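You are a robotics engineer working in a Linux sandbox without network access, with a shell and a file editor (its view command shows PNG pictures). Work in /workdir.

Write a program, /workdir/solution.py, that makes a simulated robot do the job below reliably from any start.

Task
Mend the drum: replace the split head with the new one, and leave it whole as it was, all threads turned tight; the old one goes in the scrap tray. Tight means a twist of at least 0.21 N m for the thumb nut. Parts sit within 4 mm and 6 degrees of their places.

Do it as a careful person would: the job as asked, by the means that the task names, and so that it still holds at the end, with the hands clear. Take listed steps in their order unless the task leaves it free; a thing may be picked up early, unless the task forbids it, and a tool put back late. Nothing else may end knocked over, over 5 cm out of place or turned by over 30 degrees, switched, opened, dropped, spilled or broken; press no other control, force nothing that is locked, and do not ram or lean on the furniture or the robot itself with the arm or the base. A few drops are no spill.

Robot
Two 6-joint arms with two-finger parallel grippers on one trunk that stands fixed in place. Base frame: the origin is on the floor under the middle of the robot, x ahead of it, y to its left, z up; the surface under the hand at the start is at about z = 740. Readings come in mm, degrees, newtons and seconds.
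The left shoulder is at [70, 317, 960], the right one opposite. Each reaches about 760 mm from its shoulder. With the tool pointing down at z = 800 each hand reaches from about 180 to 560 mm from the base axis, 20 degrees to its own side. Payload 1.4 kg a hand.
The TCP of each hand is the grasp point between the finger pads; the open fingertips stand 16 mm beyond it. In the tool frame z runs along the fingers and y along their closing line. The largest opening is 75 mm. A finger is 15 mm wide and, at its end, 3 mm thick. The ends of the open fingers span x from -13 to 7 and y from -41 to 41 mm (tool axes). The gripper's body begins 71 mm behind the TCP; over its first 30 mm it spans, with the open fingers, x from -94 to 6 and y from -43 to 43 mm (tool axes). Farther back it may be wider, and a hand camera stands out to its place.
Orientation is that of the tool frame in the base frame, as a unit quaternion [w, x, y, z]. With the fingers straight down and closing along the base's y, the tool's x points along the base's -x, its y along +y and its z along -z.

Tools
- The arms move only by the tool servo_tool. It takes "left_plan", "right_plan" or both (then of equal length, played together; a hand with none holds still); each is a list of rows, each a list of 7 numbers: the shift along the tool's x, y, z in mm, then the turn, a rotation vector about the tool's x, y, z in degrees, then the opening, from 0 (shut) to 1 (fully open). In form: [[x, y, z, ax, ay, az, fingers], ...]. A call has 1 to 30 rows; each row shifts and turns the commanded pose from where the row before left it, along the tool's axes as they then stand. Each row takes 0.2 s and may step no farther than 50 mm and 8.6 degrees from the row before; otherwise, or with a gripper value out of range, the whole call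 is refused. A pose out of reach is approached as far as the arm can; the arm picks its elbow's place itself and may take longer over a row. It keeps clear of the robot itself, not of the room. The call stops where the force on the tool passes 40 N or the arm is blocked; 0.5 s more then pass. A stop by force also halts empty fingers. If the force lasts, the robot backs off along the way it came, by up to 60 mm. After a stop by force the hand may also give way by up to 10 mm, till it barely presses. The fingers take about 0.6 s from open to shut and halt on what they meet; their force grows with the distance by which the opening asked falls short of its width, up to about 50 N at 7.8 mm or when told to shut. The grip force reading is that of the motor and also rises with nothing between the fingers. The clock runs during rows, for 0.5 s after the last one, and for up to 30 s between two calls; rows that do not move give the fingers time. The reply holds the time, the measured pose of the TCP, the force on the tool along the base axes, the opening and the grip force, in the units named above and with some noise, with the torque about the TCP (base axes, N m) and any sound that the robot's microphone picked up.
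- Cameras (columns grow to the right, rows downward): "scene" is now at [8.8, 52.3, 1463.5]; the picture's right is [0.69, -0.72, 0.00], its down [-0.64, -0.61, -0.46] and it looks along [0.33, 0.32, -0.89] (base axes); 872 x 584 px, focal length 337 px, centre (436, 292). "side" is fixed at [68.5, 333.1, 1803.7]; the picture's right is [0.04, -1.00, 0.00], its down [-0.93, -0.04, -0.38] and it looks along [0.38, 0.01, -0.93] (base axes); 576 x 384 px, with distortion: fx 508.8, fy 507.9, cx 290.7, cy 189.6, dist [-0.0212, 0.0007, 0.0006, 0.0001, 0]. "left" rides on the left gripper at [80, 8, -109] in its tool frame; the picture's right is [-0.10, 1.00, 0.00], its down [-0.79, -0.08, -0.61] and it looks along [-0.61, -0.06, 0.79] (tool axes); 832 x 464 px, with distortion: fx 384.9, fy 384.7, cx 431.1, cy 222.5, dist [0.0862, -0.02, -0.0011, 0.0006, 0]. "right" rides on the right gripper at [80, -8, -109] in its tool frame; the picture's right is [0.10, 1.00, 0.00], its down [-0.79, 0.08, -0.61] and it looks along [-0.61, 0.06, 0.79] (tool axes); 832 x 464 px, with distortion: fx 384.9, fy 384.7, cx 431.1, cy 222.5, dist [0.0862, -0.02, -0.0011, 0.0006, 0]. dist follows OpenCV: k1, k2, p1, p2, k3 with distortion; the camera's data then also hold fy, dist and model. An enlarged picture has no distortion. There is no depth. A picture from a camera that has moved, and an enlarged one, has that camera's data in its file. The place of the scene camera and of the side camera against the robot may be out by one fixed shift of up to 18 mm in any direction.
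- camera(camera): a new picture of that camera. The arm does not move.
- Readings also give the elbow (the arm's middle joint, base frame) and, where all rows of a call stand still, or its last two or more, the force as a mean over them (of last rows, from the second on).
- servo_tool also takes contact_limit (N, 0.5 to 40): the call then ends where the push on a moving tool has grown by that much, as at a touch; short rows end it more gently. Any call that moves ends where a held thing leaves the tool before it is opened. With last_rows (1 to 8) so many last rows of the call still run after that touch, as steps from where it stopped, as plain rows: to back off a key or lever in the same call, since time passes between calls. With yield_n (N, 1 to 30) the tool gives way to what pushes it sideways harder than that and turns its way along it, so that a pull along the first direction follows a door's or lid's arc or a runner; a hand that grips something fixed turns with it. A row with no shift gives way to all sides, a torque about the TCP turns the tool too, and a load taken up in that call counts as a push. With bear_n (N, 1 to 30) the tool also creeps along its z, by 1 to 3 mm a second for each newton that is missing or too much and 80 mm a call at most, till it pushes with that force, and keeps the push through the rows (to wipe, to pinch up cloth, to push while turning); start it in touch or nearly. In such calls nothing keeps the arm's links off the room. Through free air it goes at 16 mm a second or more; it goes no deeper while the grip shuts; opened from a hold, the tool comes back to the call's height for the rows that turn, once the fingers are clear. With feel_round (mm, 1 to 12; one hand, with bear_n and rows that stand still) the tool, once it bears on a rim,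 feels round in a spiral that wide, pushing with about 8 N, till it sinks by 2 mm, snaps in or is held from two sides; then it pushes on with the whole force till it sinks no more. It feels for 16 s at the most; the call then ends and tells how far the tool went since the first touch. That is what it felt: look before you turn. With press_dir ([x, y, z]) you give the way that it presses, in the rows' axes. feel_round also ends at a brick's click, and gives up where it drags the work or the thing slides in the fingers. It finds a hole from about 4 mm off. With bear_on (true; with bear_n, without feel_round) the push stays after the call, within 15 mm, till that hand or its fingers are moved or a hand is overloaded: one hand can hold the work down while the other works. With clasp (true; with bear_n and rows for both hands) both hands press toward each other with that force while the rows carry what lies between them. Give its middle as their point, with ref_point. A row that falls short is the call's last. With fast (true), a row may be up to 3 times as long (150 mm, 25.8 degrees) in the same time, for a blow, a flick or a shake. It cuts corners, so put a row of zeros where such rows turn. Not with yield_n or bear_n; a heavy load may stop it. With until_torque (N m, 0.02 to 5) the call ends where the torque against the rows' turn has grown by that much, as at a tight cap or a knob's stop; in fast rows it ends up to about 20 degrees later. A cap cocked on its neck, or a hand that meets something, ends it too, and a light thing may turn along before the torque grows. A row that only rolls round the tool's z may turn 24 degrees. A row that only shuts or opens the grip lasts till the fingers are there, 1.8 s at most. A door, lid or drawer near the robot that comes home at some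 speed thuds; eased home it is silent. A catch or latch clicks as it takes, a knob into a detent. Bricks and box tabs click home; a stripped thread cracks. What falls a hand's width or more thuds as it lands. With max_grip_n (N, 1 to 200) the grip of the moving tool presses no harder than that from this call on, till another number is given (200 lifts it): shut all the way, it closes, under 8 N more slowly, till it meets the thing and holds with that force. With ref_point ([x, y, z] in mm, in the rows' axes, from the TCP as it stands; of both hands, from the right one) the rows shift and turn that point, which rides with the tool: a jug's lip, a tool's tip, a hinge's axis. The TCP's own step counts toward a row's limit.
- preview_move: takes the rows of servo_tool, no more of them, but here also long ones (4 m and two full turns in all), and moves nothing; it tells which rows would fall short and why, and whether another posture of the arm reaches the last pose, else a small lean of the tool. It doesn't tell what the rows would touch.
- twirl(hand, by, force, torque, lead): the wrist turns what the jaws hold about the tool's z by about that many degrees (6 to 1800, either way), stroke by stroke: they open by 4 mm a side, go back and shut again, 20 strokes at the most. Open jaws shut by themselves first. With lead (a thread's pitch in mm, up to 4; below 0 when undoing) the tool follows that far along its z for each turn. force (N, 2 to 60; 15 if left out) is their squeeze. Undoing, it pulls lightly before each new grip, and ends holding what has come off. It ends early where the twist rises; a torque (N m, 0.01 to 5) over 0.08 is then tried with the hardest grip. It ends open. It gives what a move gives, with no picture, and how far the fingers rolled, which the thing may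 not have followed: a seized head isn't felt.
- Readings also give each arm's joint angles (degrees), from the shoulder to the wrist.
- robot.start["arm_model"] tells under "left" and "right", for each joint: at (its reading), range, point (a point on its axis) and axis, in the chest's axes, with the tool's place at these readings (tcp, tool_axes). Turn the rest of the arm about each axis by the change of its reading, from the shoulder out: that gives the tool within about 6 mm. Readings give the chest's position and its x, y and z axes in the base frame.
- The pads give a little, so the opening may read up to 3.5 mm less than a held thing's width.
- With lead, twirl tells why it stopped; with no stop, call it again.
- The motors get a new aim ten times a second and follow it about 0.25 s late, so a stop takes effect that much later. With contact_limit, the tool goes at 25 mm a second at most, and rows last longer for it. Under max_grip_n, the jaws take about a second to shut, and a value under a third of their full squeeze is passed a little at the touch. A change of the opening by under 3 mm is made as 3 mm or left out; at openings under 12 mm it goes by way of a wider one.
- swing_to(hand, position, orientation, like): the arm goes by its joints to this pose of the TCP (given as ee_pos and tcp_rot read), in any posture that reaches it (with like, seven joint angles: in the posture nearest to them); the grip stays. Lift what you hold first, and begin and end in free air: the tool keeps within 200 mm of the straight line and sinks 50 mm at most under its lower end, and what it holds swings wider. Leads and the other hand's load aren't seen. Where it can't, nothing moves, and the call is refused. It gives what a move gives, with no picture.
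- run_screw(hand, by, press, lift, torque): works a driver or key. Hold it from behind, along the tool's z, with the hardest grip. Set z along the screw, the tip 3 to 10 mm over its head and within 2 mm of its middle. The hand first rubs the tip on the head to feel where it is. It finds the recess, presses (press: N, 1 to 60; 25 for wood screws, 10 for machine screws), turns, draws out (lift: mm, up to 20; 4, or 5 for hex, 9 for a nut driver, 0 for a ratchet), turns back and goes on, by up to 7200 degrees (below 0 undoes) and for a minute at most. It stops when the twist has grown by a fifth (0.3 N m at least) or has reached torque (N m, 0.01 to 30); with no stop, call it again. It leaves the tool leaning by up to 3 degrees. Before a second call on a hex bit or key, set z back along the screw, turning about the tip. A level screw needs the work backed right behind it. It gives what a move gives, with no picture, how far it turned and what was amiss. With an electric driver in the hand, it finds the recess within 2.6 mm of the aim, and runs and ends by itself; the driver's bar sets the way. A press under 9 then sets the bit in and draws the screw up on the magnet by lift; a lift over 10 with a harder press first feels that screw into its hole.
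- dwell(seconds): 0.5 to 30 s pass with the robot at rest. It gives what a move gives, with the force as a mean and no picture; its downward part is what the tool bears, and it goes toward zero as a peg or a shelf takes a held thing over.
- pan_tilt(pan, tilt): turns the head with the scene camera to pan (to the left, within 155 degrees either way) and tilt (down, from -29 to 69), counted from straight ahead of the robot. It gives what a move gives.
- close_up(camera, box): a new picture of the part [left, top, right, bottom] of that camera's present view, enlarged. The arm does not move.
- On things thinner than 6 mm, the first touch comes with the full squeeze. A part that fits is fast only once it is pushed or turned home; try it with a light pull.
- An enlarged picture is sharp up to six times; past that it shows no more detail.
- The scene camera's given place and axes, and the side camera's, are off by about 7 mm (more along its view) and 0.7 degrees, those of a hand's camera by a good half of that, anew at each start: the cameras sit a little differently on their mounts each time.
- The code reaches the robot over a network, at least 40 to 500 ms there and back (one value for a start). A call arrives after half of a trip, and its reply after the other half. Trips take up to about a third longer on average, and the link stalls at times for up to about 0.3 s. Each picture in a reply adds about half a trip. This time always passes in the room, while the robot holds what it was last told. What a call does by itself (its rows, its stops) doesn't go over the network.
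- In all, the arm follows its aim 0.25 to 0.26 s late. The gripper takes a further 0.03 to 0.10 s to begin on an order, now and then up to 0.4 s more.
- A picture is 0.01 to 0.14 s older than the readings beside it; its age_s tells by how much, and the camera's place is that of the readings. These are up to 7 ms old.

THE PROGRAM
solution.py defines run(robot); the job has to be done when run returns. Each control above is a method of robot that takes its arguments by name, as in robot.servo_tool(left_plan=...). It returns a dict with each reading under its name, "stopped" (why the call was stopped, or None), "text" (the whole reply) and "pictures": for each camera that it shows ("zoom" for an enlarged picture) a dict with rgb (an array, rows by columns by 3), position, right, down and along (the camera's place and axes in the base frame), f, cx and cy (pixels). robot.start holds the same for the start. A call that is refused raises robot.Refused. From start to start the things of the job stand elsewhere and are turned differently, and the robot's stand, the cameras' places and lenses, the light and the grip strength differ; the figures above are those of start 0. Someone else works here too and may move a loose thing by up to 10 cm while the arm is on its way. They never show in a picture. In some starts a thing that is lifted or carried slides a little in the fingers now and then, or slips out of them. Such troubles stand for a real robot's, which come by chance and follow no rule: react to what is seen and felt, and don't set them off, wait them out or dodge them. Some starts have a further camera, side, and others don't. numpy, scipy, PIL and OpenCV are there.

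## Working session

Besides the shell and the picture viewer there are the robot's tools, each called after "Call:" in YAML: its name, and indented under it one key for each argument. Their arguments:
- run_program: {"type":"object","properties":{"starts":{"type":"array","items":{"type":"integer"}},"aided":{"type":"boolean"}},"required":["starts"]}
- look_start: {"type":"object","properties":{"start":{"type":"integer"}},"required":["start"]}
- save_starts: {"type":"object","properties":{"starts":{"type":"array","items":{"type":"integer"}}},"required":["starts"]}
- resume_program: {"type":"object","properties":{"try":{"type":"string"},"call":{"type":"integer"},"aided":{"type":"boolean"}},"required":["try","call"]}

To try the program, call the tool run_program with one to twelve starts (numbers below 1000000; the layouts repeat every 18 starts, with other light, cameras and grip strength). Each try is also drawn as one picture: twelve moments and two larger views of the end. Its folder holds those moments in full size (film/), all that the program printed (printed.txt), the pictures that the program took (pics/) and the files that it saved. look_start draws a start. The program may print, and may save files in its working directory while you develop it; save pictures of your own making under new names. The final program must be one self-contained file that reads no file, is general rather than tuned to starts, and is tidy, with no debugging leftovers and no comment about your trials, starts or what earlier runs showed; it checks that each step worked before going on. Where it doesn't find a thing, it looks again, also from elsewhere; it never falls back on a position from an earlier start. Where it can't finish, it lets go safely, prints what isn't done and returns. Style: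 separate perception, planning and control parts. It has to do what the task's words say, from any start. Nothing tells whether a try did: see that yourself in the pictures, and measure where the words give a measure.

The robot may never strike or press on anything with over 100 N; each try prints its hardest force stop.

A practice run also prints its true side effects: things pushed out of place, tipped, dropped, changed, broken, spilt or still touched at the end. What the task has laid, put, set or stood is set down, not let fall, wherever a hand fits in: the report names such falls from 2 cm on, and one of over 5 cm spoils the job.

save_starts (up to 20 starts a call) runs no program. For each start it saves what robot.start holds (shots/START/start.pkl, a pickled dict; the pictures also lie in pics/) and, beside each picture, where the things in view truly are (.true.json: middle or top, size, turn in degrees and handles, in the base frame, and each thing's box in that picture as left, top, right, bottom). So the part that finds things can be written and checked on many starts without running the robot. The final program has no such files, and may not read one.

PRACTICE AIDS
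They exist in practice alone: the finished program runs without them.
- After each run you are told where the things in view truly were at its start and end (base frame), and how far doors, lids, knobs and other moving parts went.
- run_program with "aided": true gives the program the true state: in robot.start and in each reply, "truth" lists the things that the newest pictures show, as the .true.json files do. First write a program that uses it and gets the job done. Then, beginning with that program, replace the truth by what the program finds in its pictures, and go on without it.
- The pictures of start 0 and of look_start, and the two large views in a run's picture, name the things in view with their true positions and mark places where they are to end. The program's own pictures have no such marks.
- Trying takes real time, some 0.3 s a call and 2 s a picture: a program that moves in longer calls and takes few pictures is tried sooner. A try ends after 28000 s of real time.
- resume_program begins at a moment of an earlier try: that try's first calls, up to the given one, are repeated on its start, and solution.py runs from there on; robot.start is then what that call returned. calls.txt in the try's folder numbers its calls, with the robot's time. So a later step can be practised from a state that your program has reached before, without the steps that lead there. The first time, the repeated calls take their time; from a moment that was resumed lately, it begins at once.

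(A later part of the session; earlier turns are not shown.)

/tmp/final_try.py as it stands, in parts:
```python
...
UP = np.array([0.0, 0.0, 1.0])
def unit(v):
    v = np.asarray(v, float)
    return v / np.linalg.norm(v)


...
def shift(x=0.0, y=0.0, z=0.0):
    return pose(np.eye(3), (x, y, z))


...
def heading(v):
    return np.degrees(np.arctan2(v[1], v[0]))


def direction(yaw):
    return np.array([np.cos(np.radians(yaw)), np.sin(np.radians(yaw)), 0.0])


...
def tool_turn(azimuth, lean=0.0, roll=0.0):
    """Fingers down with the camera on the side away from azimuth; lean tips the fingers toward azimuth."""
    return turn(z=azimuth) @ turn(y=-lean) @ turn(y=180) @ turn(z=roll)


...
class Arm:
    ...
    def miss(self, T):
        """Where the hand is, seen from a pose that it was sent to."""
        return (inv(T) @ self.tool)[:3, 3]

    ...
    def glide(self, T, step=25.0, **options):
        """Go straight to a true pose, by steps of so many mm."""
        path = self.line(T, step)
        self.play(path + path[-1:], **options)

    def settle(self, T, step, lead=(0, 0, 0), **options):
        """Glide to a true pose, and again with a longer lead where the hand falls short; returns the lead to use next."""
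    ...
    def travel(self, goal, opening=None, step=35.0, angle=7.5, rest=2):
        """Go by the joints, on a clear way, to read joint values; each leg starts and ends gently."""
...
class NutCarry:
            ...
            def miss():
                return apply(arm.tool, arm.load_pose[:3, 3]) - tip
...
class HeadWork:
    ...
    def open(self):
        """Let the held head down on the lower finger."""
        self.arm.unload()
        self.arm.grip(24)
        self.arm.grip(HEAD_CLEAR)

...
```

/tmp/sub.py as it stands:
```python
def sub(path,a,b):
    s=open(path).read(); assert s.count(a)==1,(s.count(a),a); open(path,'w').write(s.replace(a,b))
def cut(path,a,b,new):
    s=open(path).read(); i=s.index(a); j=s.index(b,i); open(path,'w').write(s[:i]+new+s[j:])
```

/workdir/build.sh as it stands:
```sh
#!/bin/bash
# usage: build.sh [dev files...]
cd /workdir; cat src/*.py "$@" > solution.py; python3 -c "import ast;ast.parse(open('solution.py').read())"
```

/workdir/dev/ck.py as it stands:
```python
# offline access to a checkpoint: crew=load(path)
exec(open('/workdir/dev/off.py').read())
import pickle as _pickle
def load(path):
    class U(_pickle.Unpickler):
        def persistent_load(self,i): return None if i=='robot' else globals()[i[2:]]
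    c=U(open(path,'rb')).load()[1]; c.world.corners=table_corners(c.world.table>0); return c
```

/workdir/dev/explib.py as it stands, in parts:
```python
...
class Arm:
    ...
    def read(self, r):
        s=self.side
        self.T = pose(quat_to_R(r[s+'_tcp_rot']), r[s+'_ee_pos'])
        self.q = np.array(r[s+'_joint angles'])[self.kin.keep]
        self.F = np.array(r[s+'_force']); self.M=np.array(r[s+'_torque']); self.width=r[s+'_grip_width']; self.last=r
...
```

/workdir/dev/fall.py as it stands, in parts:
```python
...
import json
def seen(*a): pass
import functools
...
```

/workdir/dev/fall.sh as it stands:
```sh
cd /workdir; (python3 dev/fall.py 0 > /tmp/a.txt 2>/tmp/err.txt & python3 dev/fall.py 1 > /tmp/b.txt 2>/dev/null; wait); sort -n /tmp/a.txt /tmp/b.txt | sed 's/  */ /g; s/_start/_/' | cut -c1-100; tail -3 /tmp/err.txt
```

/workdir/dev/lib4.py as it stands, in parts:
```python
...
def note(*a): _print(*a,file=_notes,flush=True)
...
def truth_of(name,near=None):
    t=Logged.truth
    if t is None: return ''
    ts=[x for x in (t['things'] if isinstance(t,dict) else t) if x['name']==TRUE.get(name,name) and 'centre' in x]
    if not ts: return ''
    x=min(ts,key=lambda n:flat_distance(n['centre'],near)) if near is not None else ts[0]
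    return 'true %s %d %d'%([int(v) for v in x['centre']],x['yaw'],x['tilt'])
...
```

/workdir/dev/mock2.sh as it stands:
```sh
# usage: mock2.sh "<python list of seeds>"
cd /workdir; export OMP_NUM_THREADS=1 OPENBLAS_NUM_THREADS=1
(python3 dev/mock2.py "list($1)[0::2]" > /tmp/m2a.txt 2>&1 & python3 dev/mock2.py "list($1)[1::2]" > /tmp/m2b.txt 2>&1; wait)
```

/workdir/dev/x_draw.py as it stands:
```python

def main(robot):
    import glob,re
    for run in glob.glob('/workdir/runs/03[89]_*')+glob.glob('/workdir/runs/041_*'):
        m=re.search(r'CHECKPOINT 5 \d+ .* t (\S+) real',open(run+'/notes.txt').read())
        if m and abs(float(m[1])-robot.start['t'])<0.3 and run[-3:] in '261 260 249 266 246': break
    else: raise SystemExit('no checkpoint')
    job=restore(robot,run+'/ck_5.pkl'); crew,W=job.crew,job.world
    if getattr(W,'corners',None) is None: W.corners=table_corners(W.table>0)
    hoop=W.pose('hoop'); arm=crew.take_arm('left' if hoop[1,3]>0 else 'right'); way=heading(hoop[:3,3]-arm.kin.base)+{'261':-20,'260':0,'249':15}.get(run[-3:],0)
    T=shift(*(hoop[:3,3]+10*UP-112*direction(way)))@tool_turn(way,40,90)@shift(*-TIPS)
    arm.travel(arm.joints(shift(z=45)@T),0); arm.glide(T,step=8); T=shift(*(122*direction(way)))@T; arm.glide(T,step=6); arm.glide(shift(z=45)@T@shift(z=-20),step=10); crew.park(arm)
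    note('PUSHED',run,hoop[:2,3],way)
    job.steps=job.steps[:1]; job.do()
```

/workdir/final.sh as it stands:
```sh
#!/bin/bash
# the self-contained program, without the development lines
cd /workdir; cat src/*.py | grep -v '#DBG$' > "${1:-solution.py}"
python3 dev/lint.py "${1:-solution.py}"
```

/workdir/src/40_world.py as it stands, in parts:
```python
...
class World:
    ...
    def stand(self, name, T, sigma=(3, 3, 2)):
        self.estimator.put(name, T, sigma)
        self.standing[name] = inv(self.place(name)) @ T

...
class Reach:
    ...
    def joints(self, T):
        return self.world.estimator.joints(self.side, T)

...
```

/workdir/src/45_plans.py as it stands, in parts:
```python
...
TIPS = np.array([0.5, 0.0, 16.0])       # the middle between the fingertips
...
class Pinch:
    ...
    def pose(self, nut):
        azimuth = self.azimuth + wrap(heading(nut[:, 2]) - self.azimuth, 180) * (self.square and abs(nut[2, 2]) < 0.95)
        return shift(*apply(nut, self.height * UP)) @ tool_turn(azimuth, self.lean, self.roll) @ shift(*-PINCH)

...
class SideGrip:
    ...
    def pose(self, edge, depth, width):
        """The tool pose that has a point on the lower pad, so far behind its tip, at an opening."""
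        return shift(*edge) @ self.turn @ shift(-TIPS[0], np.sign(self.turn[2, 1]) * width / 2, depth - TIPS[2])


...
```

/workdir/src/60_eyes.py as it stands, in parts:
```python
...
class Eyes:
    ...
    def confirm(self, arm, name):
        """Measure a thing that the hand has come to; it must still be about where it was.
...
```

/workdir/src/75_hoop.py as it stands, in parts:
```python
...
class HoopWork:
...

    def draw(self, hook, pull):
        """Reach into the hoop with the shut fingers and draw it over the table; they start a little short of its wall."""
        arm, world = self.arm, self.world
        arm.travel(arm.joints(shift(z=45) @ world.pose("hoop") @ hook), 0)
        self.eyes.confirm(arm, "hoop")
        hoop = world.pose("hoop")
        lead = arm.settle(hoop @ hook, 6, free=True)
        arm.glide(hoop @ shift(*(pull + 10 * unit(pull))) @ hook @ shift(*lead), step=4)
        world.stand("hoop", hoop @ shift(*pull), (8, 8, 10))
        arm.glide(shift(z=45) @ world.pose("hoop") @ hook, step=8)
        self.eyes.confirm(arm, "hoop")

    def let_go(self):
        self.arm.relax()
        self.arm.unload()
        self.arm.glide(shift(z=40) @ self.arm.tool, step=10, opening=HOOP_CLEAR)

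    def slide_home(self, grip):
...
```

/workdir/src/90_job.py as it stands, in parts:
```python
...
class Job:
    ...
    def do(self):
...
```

View /tmp/d.png

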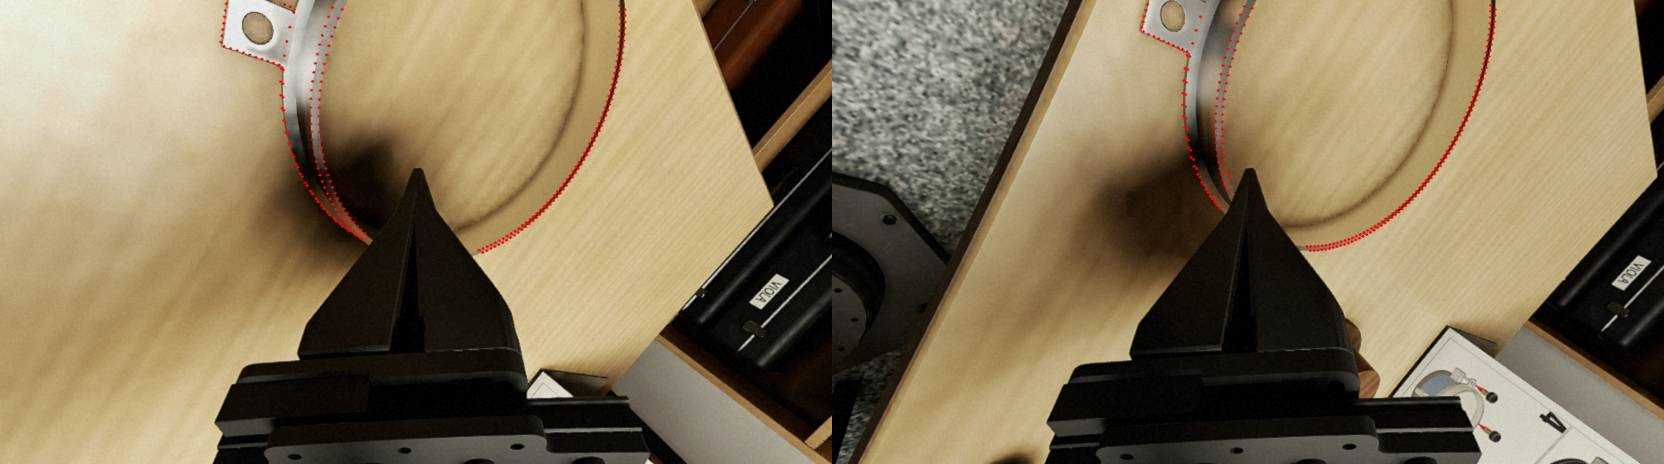

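```bash
cd /workdir && python3 - <<'E'
exec(open('/tmp/sub.py').read())
cut('src/75_hoop.py','    def draw(self','    def let_go','''    def draw(self, hook, pull):
        """Reach into the hoop with the shut fingers and draw it over the table, making up for how the wrist gives."""
        arm, world = self.arm, self.world
        arm.travel(arm.joints(shift(z=45) @ world.pose("hoop") @ hook), 0)
        self.eyes.confirm(arm, "hoop")
        hoop = world.pose("hoop")
        lead = arm.settle(hoop @ hook, 6, free=True)
        for length in np.arange(20, np.linalg.norm(pull) + 15, 10):
            T = hoop @ shift(*(length * unit(pull))) @ hook
            arm.glide(T @ shift(*lead), step=5)
            note('   draw', length, arm.miss(T), lead, arm.force, truth_of('hoop'))  #DBG
            lead = np.clip(lead - 0.7 * arm.miss(T), -25, 25)
        world.stand("hoop", hoop @ shift(*pull), (8, 8, 10))
        arm.glide(shift(z=45) @ world.pose("hoop") @ hook, step=8)
        self.eyes.confirm(arm, "hoop")

''')
sub('dev/x_draw.py','''    job.steps=job.steps[:1]; job.do()''','''    real=plan_hoop_draw
    def steep(world,reaches,eye):
        side,hook,pull=real(world,reaches,eye); w=heading(-pull)
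        return side,min((shift(*(8*UP-52*direction(w)))@tool_turn(w,LEAN,r)@shift(*-TIPS) for r in (90,-90)),key=lambda T:np.abs(T-hook).sum()),pull
    if LEAN: globals()['plan_hoop_draw']=steep
    job.steps=job.steps[:1]; job.do()
LEAN=42''')
E
bash build.sh dev/lib4.py dev/x_draw.py
```

```text
(no output)
```

Call:
resume_program:
  try: "039_start260"
  call: 510
  aided: true

```text
start 260: the program ran to its end; ended at 1073 s after 82 calls; force stops 0; side effects: none; picture: runs/043_start260/film.png
truly, at the start (base frame, mm): new head middle [646.0, 101.0, 779.0], turned -155.0 degrees; drum hoop middle [417.0, 7.0, 821.0], turned -135.0 degrees; thumb nut middle [417.0, -92.0, 831.0], turned -135.0 degrees; thumb nut middle [516.0, 7.0, 831.0], turned -135.0 degrees; thumb nut middle [417.0, 106.0, 831.0], turned -135.0 degrees; thumb nut middle [318.0, 7.0, 831.0], turned -135.0 degrees; split head middle [417.0, 7.0, 809.0], turned -135.0 degrees; scrap tray top [273.0, -304.0, 744.0], turned -126.0 degrees; small drum shell middle [417.0, 7.0, 783.0], turned -135.0 degrees; scrap tray middle [273.0, -304.0, 755.0], turned -126.0 degrees
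truly, at the end (base frame, mm): new head middle [424.0, 1.0, 809.0], turned 173.0 degrees; drum hoop middle [424.0, 0.0, 821.0], turned -136.0 degrees; thumb nut middle [481.0, -176.0, 758.0], turned -99.0 degrees; thumb nut middle [498.0, 133.0, 758.0], turned -150.0 degrees; thumb nut middle [438.0, 183.0, 758.0], turned -123.0 degrees; thumb nut middle [315.0, -99.0, 758.0], turned -173.0 degrees; split head middle [275.0, -336.0, 752.0], turned -163.0 degrees; scrap tray top [273.0, -304.0, 744.0], turned -126.0 degrees; scrap tray middle [273.0, -304.0, 755.0], turned -126.0 degrees
The drum is mended.
```

```bash
cd /workdir; grep "draw\|MISHAP\|look hoop\|fallen\|hoop take" runs/043_start260/notes.txt | cut -c1-150 | head -40
```

```text
  hoop take [(-3, 'l'), (3, 'l'), (3, 'l')]
  hoop take [(-3, 'l'), (3, 'l'), (3, 'l')]
 look hoop l 0.4 # 520 sup 0.05 n 255 sur 0 d [-0.8 -0.5 -0.  -0.1] est [661.5 330.4] 63.7 true [753, 332, 752] -76 0
 look hoop l 6 # 520 sup 0.07 n 246 sur 0 d [-0.4 -3.1 -0.   2.3] est [661.5 330.4] 63.7 true [753, 332, 752] -76 0
 look hoop s 0.4 # 522 sup 0.08 n 288 sur 12 d [ 1.7 -4.8  0.8 -0.2] est [661.5 330.4] 63.7 true [753, 332, 752] -76 0
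 look hoop s 6 # 522 sup 0.11 n 336 sur 55 d [38.9 21.4  1.  -9.6] est [661.5 330.4] 63.7 true [753, 332, 752] -76 0
MISHAP # 522 confirm < enter < take < take_hoop < fit_hoop | the hoop is not seen where it was
 fallen hoop # 542 sup 0.69 n 594 sur 0 est [751.5 336.9 752.6] tilt 0 toward 14 true [753, 332, 752] -76 0
 fallen hoop # 543 sup 0.70 n 592 sur 0 est [751.9 337.1 752.4] tilt 0 toward 24 true [753, 332, 752] -76 0
  hoop take []
  hoop draw [(-48, 'l', 30, array([-110.,    2.])), (-48, 'l', 42, array([-104.,  -36.]))]
 look hoop l 0.4 # 547 sup 0.60 n 240 sur 3 d [ 1.5 -0.8  1.8 -0.4] est [751.9 337.1] 59.1 true [753, 332, 752] -76 0
   draw 20.0 [ 0.36  7.67 -0.9 ] [-0.14 -0.58 -0.11] [ 6.6  0.4 -0.8] true [747, 331, 752] -77 0
   draw 30.0 [ 0.15  9.69 -0.73] [-0.39 -5.95  0.52] [ 5.2  0.  -1.2] true [741, 330, 752] -77 0
   draw 40.0 [ 0.49  9.67 -1.62] [ -0.5  -12.73   1.03] [ 5.  -0.5 -0.1] true [734, 330, 752] -78 0
   draw 50.0 [-0.06  9.83 -2.21] [ -0.84 -19.5    2.17] [ 4.7 -0.5  1.1] true [725, 329, 752] -79 0
   draw 60.0 [ 0.15 11.55 -1.1 ] [ -0.8  -25.     3.72] [ 5.1 -0.9  0.7] true [718, 329, 752] -79 0
   draw 70.0 [ 0.15 13.25  0.22] [ -0.9  -25.     4.49] [ 4.3 -0.9  0. ] true [711, 329, 752] -79 0
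   draw 80.0 [ 0.28 13.12 -1.08] [ -1.01 -25.     4.34] [ 4.2 -0.5  0.1] true [702, 329, 752] -79 0
   draw 90.0 [ 0.28 14.73 -0.25] [ -1.21 -25.     5.09] [ 4.7 -0.6  0.6] true [694, 329, 752] -79 0
   draw 100.0 [-0.12 15.69  0.12] [ -1.41 -25.     5.27] [ 4.5 -0.9  1.9] true [686, 329, 752] -80 0
   draw 110.0 [-0.42 17.02  0.97] [ -1.32 -25.     5.19] [ 3.5 -0.7  1.8] true [679, 329, 752] -80 0
   draw 120.0 [ 0.1  16.71  0.03] [ -1.03 -25.     4.5 ] [ 4.4 -1.4  0.4] true [669, 329, 752] -80 0
 look hoop l 0.4 # 561 sup 0.62 n 243 sur 6 d [  6.  -16.5   0.8  -3.7] est [642.3 340. ] 58.7 true [660, 329, 752] -80 0
  hoop take [(-3, 'l'), (2, 'l'), (3, 'l')]
 look hoop l 0.4 # 565 sup 0.53 n 241 sur 6 d [-0.2 -1.1 -1.2  0.2] est [658.4 336.7] 55.0 true [660, 329, 752] -80 0
```

```bash
cd /workdir && sed -i 's/^LEAN=42/LEAN=0/; s/'"'260':0"'/'"'260':22"'/' dev/x_draw.py && bash build.sh dev/lib4.py dev/x_draw.py
```

```text
(no output)
```

Call:
resume_program:
  try: "039_start260"
  call: 510
  aided: true

```text
start 260: the program ran to its end; ended at 1072 s after 82 calls; force stops 0; side effects: none; picture: runs/044_start260/film.png
truly, at the start (base frame, mm): new head middle [646.0, 101.0, 779.0], turned -155.0 degrees; drum hoop middle [417.0, 7.0, 821.0], turned -135.0 degrees; thumb nut middle [417.0, -92.0, 831.0], turned -135.0 degrees; thumb nut middle [516.0, 7.0, 831.0], turned -135.0 degrees; thumb nut middle [417.0, 106.0, 831.0], turned -135.0 degrees; thumb nut middle [318.0, 7.0, 831.0], turned -135.0 degrees; split head middle [417.0, 7.0, 809.0], turned -135.0 degrees; scrap tray top [273.0, -304.0, 744.0], turned -126.0 degrees; small drum shell middle [417.0, 7.0, 783.0], turned -135.0 degrees; scrap tray middle [273.0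, -304.0, 755.0], turned -126.0 degrees
truly, at the end (base frame, mm): new head middle [423.0, 0.0, 809.0], turned 173.0 degrees; drum hoop middle [424.0, 0.0, 821.0], turned -136.0 degrees; thumb nut middle [481.0, -176.0, 758.0], turned -99.0 degrees; thumb nut middle [498.0, 133.0, 758.0], turned -150.0 degrees; thumb nut middle [438.0, 183.0, 758.0], turned -123.0 degrees; thumb nut middle [315.0, -99.0, 758.0], turned -173.0 degrees; split head middle [275.0, -336.0, 752.0], turned -163.0 degrees; scrap tray top [273.0, -304.0, 744.0], turned -126.0 degrees; scrap tray middle [273.0, -304.0, 755.0], turned -126.0 degrees
The drum is mended.
```

```bash
cd /workdir && export OMP_NUM_THREADS=1 OPENBLAS_NUM_THREADS=1; cp old/solution_040.py solution.py; grep "draw\|MISHAP\|look hoop\|fallen\|hoop take" runs/044_start260/notes.txt | cut -c1-150 | sed -n 7,30p; timeout 500 bash dev/fall.sh | cut -c1-90
```

```text
MISHAP # 522 confirm < enter < take < take_hoop < fit_hoop | the hoop is not seen where it was
 fallen hoop # 542 sup 0.70 n 591 sur 0 est [743.1 368.9 752.3] tilt 0 toward 17 true [744, 364, 752] -74 0
 fallen hoop # 543 sup 0.70 n 592 sur 0 est [743.3 369.  752.2] tilt 0 toward 40 true [744, 364, 752] -74 0
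  hoop take []
  hoop draw [(-48, 'l', 30, array([-80.,  -1.])), (-48, 'l', 42, array([-75., -29.]))]
 look hoop l 0.4 # 547 sup 0.55 n 241 sur 3 d [ 1.7 -0.9  1.8 -0.2] est [743.3 369. ] 60.9 true [744, 364, 752] -74 0
   draw 20.0 [ 0.02  5.21 -0.04] [-0.25  2.21 -0.99] [ 7.8  1.7 -1. ] true [741, 363, 752] -75 0
   draw 30.0 [-0.11  7.06 -2.13] [-0.26 -1.43 -0.96] [ 6.7  0.5 -0.1] true [736, 362, 752] -75 0
   draw 40.0 [-0.33  8.21 -3.21] [-0.18 -6.37  0.53] [ 5.9 -0.6  0.8] true [729, 361, 752] -76 0
   draw 50.0 [ 1.12  9.93 -2.82] [  0.05 -12.12   2.78] [ 6.  -0.9  0.7] true [722, 361, 752] -76 0
   draw 60.0 [ 0.99 10.85 -3.25] [ -0.74 -19.07   4.76] [5.6 0.1 0.5] true [713, 360, 752] -77 0
   draw 70.0 [ 0.38 10.92 -3.24] [ -1.43 -25.     7.03] [ 5.5 -0.7  1. ] true [705, 359, 752] -77 0
   draw 80.0 [ 0.53 13.85 -2.04] [ -1.69 -25.     9.3 ] [5.  0.2 1.3] true [698, 359, 752] -77 0
   draw 90.0 [ 0.29 16.57 -0.86] [ -2.07 -25.    10.73] [5.  0.3 2.3] true [692, 359, 752] -77 0
 look hoop l 0.4 # 559 sup 0.55 n 243 sur 7 d [  6.8 -16.6   1.1  -5.6] est [663.9 368.8] 60.6 true [682, 358, 752] -78 0
  hoop take [(4, 'l')]
 look hoop l 0.4 # 562 sup 0.58 n 224 sur 8 d [ 0.7 -0.6 -1.  -0.1] est [680.4 366.6] 55.1 true [682, 358, 752] -78 0
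```

```bash
cd /workdir; pgrep -f dev/fall.py; sort -n /tmp/a.txt /tmp/b.txt | sed 's/  */ /g; s/_start/_/' | cut -c1-90; tail -3 /tmp/err.txt
```

```text
0 034_102 540 hoop ok sup 0.66 n 562 err [ 3 -1 1] tilt 0/0 7s 
1 034_105 438 hoop ok sup 0.71 n 472 err [0 0 0] tilt 12/12 15s 
2 035_120 465 hoop ok sup 0.72 n 482 err [1 1 0] tilt 3/3 15s 
3 035_121 460 hoop ok sup 0.68 n 482 err [-1 1 1] tilt 3/3 15s 
4 035_122 464 hoop ok sup 0.72 n 501 err [0 0 0] tilt 0/0 15s 
5 035_123 449 hoop ok sup 0.70 n 481 err [-1 -1 0] tilt 4/4 16s 
6 035_125 416 hoop ok sup 0.71 n 500 err [-1 1 1] tilt 0/0 15s 
7 035_129 454 hoop ok sup 0.70 n 488 err [ 2 0 -1] tilt 0/0 15s 
8 035_130 606 hoop ok sup 0.70 n 439 err [-3 -1 0] tilt 7/7 15s 
9 035_131 406 hoop ok sup 0.68 n 521 err [0 1 1] tilt 0/0 15s 
10 036_132 429 hoop ok sup 0.69 n 486 err [1 0 0] tilt 2/2 15s 
11 036_132 459 hoop ok sup 0.63 n 469 err [-1 -2 -1] tilt 39/39 16s 
12 036_132 502 hoop ok sup 0.58 n 506 err [-1 1 0] tilt 31/31 13s 
13 036_132 593 hoop ok sup 0.49 n 437 err [1 2 0] tilt 31/31 11s 
14 036_133 466 hoop ok sup 0.65 n 510 err [-1 0 0] tilt 4/4 16s 
15 036_133 499 hoop ok sup 0.66 n 468 err [ 0 -1 0] tilt 2/3 15s 
16 036_133 627 new ok sup 0.49 n 319 err [ 1 0 -1] tilt 17/17 6s 
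17 036_134 457 hoop ok sup 0.70 n 487 err [-2 1 1] tilt 0/0 15s 
18 036_134 489 hoop ok sup 0.68 n 498 err [-1 1 0] tilt 4/4 16s 
19 036_134 609 new ok sup 0.65 n 335 err [-2 -1 4] tilt 0/0 6s 
20 036_135 468 hoop ok sup 0.63 n 663 err [-2 0 0] tilt 34/34 17s 
21 036_135 618 hoop ok sup 0.62 n 637 err [ 1 -1 0] tilt 34/34 15s 
22 036_136 468 hoop ok sup 0.72 n 520 err [0 0 0] tilt 3/3 15s 
23 036_137 454 hoop ok sup 0.69 n 507 err [-1 -1 0] tilt 4/3 15s 
24 036_137 487 hoop ok sup 0.68 n 534 err [-2 1 1] tilt 3/3 15s 
25 036_138 476 hoop ok sup 0.71 n 491 err [-1 1 1] tilt 3/3 15s 
26 036_138 508 hoop ok sup 0.76 n 600 err [-1 1 0] tilt 36/36 15s 
27 036_139 473 hoop ok sup 0.65 n 483 err [1 0 0] tilt 3/3 15s 
28 036_139 505 hoop ok sup 0.63 n 603 err [-1 1 0] tilt 23/22 16s 
29 036_139 629 new ok sup 0.49 n 319 err [ 3 1 -1] tilt 17/17 6s 
30 036_140 470 hoop ok sup 0.71 n 502 err [1 0 0] tilt 4/3 14s 
31 036_140 506 hoop ok sup 0.66 n 742 err [ 1 0 -1] tilt 32/32 17s 
32 036_141 456 hoop ok sup 0.71 n 500 err [-1 0 1] tilt 0/0 15s 
33 036_141 480 hoop ok sup 0.62 n 454 err [-2 1 -1] tilt 35/35 16s 
34 036_141 680 new ok sup 0.60 n 322 err [1 0 2] tilt 18/17 6s 
35 036_142 460 hoop ok sup 0.68 n 520 err [1 1 0] tilt 3/3 16s 
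36 036_142 490 hoop ok sup 0.69 n 483 err [1 3 1] tilt 0/0 15s 
37 036_142 624 new ok sup 0.59 n 331 err [0 0 1] tilt 0/0 6s 
38 036_142 691 hoop ok sup 0.56 n 608 err [0 0 1] tilt 0/0 9s 
39 036_143 386 hoop ok sup 0.70 n 521 err [0 2 1] tilt 0/0 16s 
40 036_143 417 hoop ok sup 0.67 n 538 err [0 2 1] tilt 4/3 15s 
41 036_143 604 new ok sup 0.61 n 353 err [-6 1 5] tilt 17/17 5s ***
42 037_144 397 hoop ok sup 0.68 n 515 err [ 0 2 -1] tilt 9/9 14s 
43 037_144 427 hoop ok sup 0.67 n 477 err [1 1 0] tilt 4/4 15s 
44 037_144 607 new ok sup 0.57 n 327 err [1 1 0] tilt 0/0 6s 
45 037_144 672 hoop ok sup 0.40 n 598 err [ 3 4 -2] tilt 0/0 6s 
46 037_145 480 hoop ok sup 0.67 n 575 err [ 0 -1 -1] tilt 33/33 15s 
47 037_145 637 new ok sup 0.65 n 335 err [-1 -1 1] tilt 0/0 6s 
48 037_145 673 new ok sup 0.50 n 319 err [1 0 0] tilt 17/17 5s 
49 037_145 742 hoop ok sup 0.69 n 604 err [3 0 1] tilt 0/0 6s 
50 037_146 537 hoop ok sup 0.73 n 490 err [-1 2 -1] tilt 9/9 14s 
51 037_146 572 hoop ok sup 0.69 n 551 err [ 1 -1 -2] tilt 32/33 15s 
52 037_146 709 new ok sup 0.64 n 339 err [-2 -1 1] tilt 18/17 5s 
53 037_146 773 hoop ok sup 0.62 n 642 err [ 0 0 -2] tilt 0/0 10s 
54 037_147 438 hoop ok sup 0.70 n 504 err [-2 1 1] tilt 0/0 14s 
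55 037_147 469 hoop ok sup 0.70 n 509 err [-1 0 0] tilt 4/3 14s 
56 037_147 505 hoop ok sup 0.65 n 571 err [-1 -1 -1] tilt 37/37 15s 
57 037_147 630 new ok sup 0.61 n 333 err [0 1 0] tilt 1/0 6s 
58 037_147 691 hoop ok sup 0.67 n 593 err [3 2 1] tilt 0/0 6s 
59 037_148 458 hoop ok sup 0.68 n 501 err [0 2 0] tilt 4/4 14s 
60 037_148 580 new ok sup 0.65 n 335 err [ 1 -1 1] tilt 0/0 6s 
61 037_148 646 hoop ok sup 0.71 n 607 err [4 1 1] tilt 0/0 6s 
62 037_149 439 hoop ok sup 0.67 n 493 err [-1 0 1] tilt 0/0 15s 
63 037_149 556 new ok sup 0.48 n 318 err [1 2 0] tilt 17/17 5s 
64 037_149 624 hoop ok sup 0.64 n 627 err [-1 2 1] tilt 0/0 9s 
65 037_150 438 hoop ok sup 0.64 n 515 err [1 0 0] tilt 0/0 15s 
66 037_150 473 hoop ok sup 0.58 n 530 err [ 0 -2 -1] tilt 33/33 15s 
67 037_151 466 hoop ok sup 0.76 n 421 err [ 2 0 -1] tilt 14/14 15s 
68 037_151 567 hoop ok sup 0.47 n 677 err [-26 -10 -9] tilt 24/13 14s ***
69 037_152 456 hoop ok sup 0.66 n 497 err [1 1 0] tilt 4/4 15s 
70 037_152 493 hoop ok sup 0.65 n 579 err [ 0 -1 -1] tilt 37/37 16s 
71 037_152 622 new ok sup 0.63 n 335 err [1 1 2] tilt 0/0 6s 
72 037_152 689 hoop ok sup 0.65 n 595 err [2 3 1] tilt 0/0 6s 
73 037_153 472 hoop ok sup 0.61 n 483 err [0 1 0] tilt 4/4 14s 
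75 037_153 635 new ok sup 0.64 n 335 err [ 0 -1 2] tilt 0/0 6s 
```

```bash
cd /workdir && export OMP_NUM_THREADS=1 OPENBLAS_NUM_THREADS=1; sed 's/^def seen(\*a): pass/def seen(*a): pass\nEyes._hide_floor=lambda *a: None/' dev/fall.py > /tmp/fall_nomask.py; (ONLY="k in (41,68)" timeout 200 python3 /tmp/fall_nomask.py 2>&1 | cut -c1-100 > /tmp/c.txt &); timeout 540 python3 dev/fall_nut.py > /tmp/n.txt 2>&1; cat /tmp/c.txt; wc -l /tmp/n.txt; sed 's/  */ /g' /tmp/n.txt | cut -c1-100 | head -45
```

```text
5 /tmp/n.txt
Traceback (most recent call last):
 File "/workdir/dev/fall_nut.py", line 14, in <module>
 if k%4!=int(sys.argv[1]): continue
 ~~~~~~~~^^^
IndexError: list index out of range
```

```bash
cd /workdir && export OMP_NUM_THREADS=1 OPENBLAS_NUM_THREADS=1; (timeout 400 python3 dev/fall_nut.py 0 > /tmp/n0.txt 2>&1 & timeout 400 python3 dev/fall_nut.py 1 > /tmp/n1.txt 2>&1; wait); cat /tmp/c.txt; cat /tmp/n0.txt /tmp/n1.txt | wc -l; head -2 /tmp/n0.txt;  cat /tmp/n0.txt /tmp/n1.txt | grep "NO\|\*\*\*\|rror" | sed 's/  */ /g' | cut -c1-110 | head -20
```

```text
41 036_start143 604 new  ok sup 0.61 n 353 err [-6  1  5] tilt 17/17 10s ***
68 037_start151 567 hoop ok sup 0.47 n 677 err [-26 -10  -9] tilt 24/13 25s ***
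0
0 ok 0.84 [ 8 -2  6] 180/180 | 4 NO 0.43 [55 22  8] 127/180 | 8 ok 0.71 [ 0 -3  0] 67/72 | 12 ok 0.74 [ 0 -4  2] 71/72 | 16 ok 0.78 [-3  1  3] 0/0 | 20 ok 0.78 [-2  1  2] 0/0 | 24 ok 0.77 [-3  1  4] 0/0 | 28 ok 0.76 [-4  2  1] 71/73 | 32 ok 0.78 [-6 -2 -5] 1/0 | 36 ok 0.78 [  0 -19  -4] 179/180 | 40 ok 0.83 [-8  2 -4] 72/72 | 0 ok 0.84 [ 8 -2 6] 180/180 | 4 NO 0.43 [55 22 8] 127/180 | 8 ok 0.71 [ 0 -3 0] 67/72 | 12 ok 0.74 [ 0 -4 2] 7
```

```bash
cd /workdir && export OMP_NUM_THREADS=1 OPENBLAS_NUM_THREADS=1; cat /tmp/n1.txt; echo; sed 's/if k%4!=int(sys.argv\[1\]): continue/Eyes._hide_floor=lambda *a: None\n    if k!=4: continue/' dev/fall_nut.py > /tmp/fn.py; timeout 200 python3 /tmp/fn.py 2>&1 | tail -3; echo; bash dev/mock2.sh "[10000+s for s in range(258,264)]"; cat /tmp/m2a.txt /tmp/m2b.txt; bash final.sh; rm -rf old/src_045; cp -r src old/src_045; cp solution.py old/solution_045.py; grep -c "DBG\|note(" solution.py
```

```text
1 ok 0.69 [ -4 -15 -10] 71/73 | 5 ok 0.83 [ 1 -3  1] 180/180 | 9 ok 0.69 [-2 -5  3] 72/73 | 13 ok 0.64 [-4 -6  4] 72/73 | 17 ok 0.78 [-4  0  7] 180/180 | 21 ok 0.78 [-3  0  6] 180/180 | 25 ok 0.77 [-3  0  6] 180/180 | 29 ok 0.65 [ 8 -3  4] 75/72 | 33 ok 0.80 [-13  10  -2] 0/0 | 37 ok 0.80 [-11  -5   1] 179/180 | 
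4 NO 0.43 [55 22  8] 127/180 | 
10258 L6 t 1799 cpu 26 lrrrrhrrrllrrrrrrllrrr 
10260 L8 t 1894 cpu 33 rrlllhlllrrllllllrrlll 
10262 L10 t 1848 cpu 40 lllrlhrllllllrrllllllr 
10259 L7 t 1876 cpu 32 lllrrhlllrrllllllrrlll 
10261 L9 t 1873 cpu 24 lllrlhlllrrllllllrrlll 
10263 L11 t 1894 cpu 27 llrrlhllrrrllrrllrrllr 
undefined []
unused defs []
unused names []
unused attrs []
  unused in hides {'eye'}
  unused in edges {'eye'}
  unused in edges {'eye'}
  unused in edges {'eye'}
  unused in hides {'eye'}
3397 lines; 51 over 120; 2 over 130; longest 131
0
```

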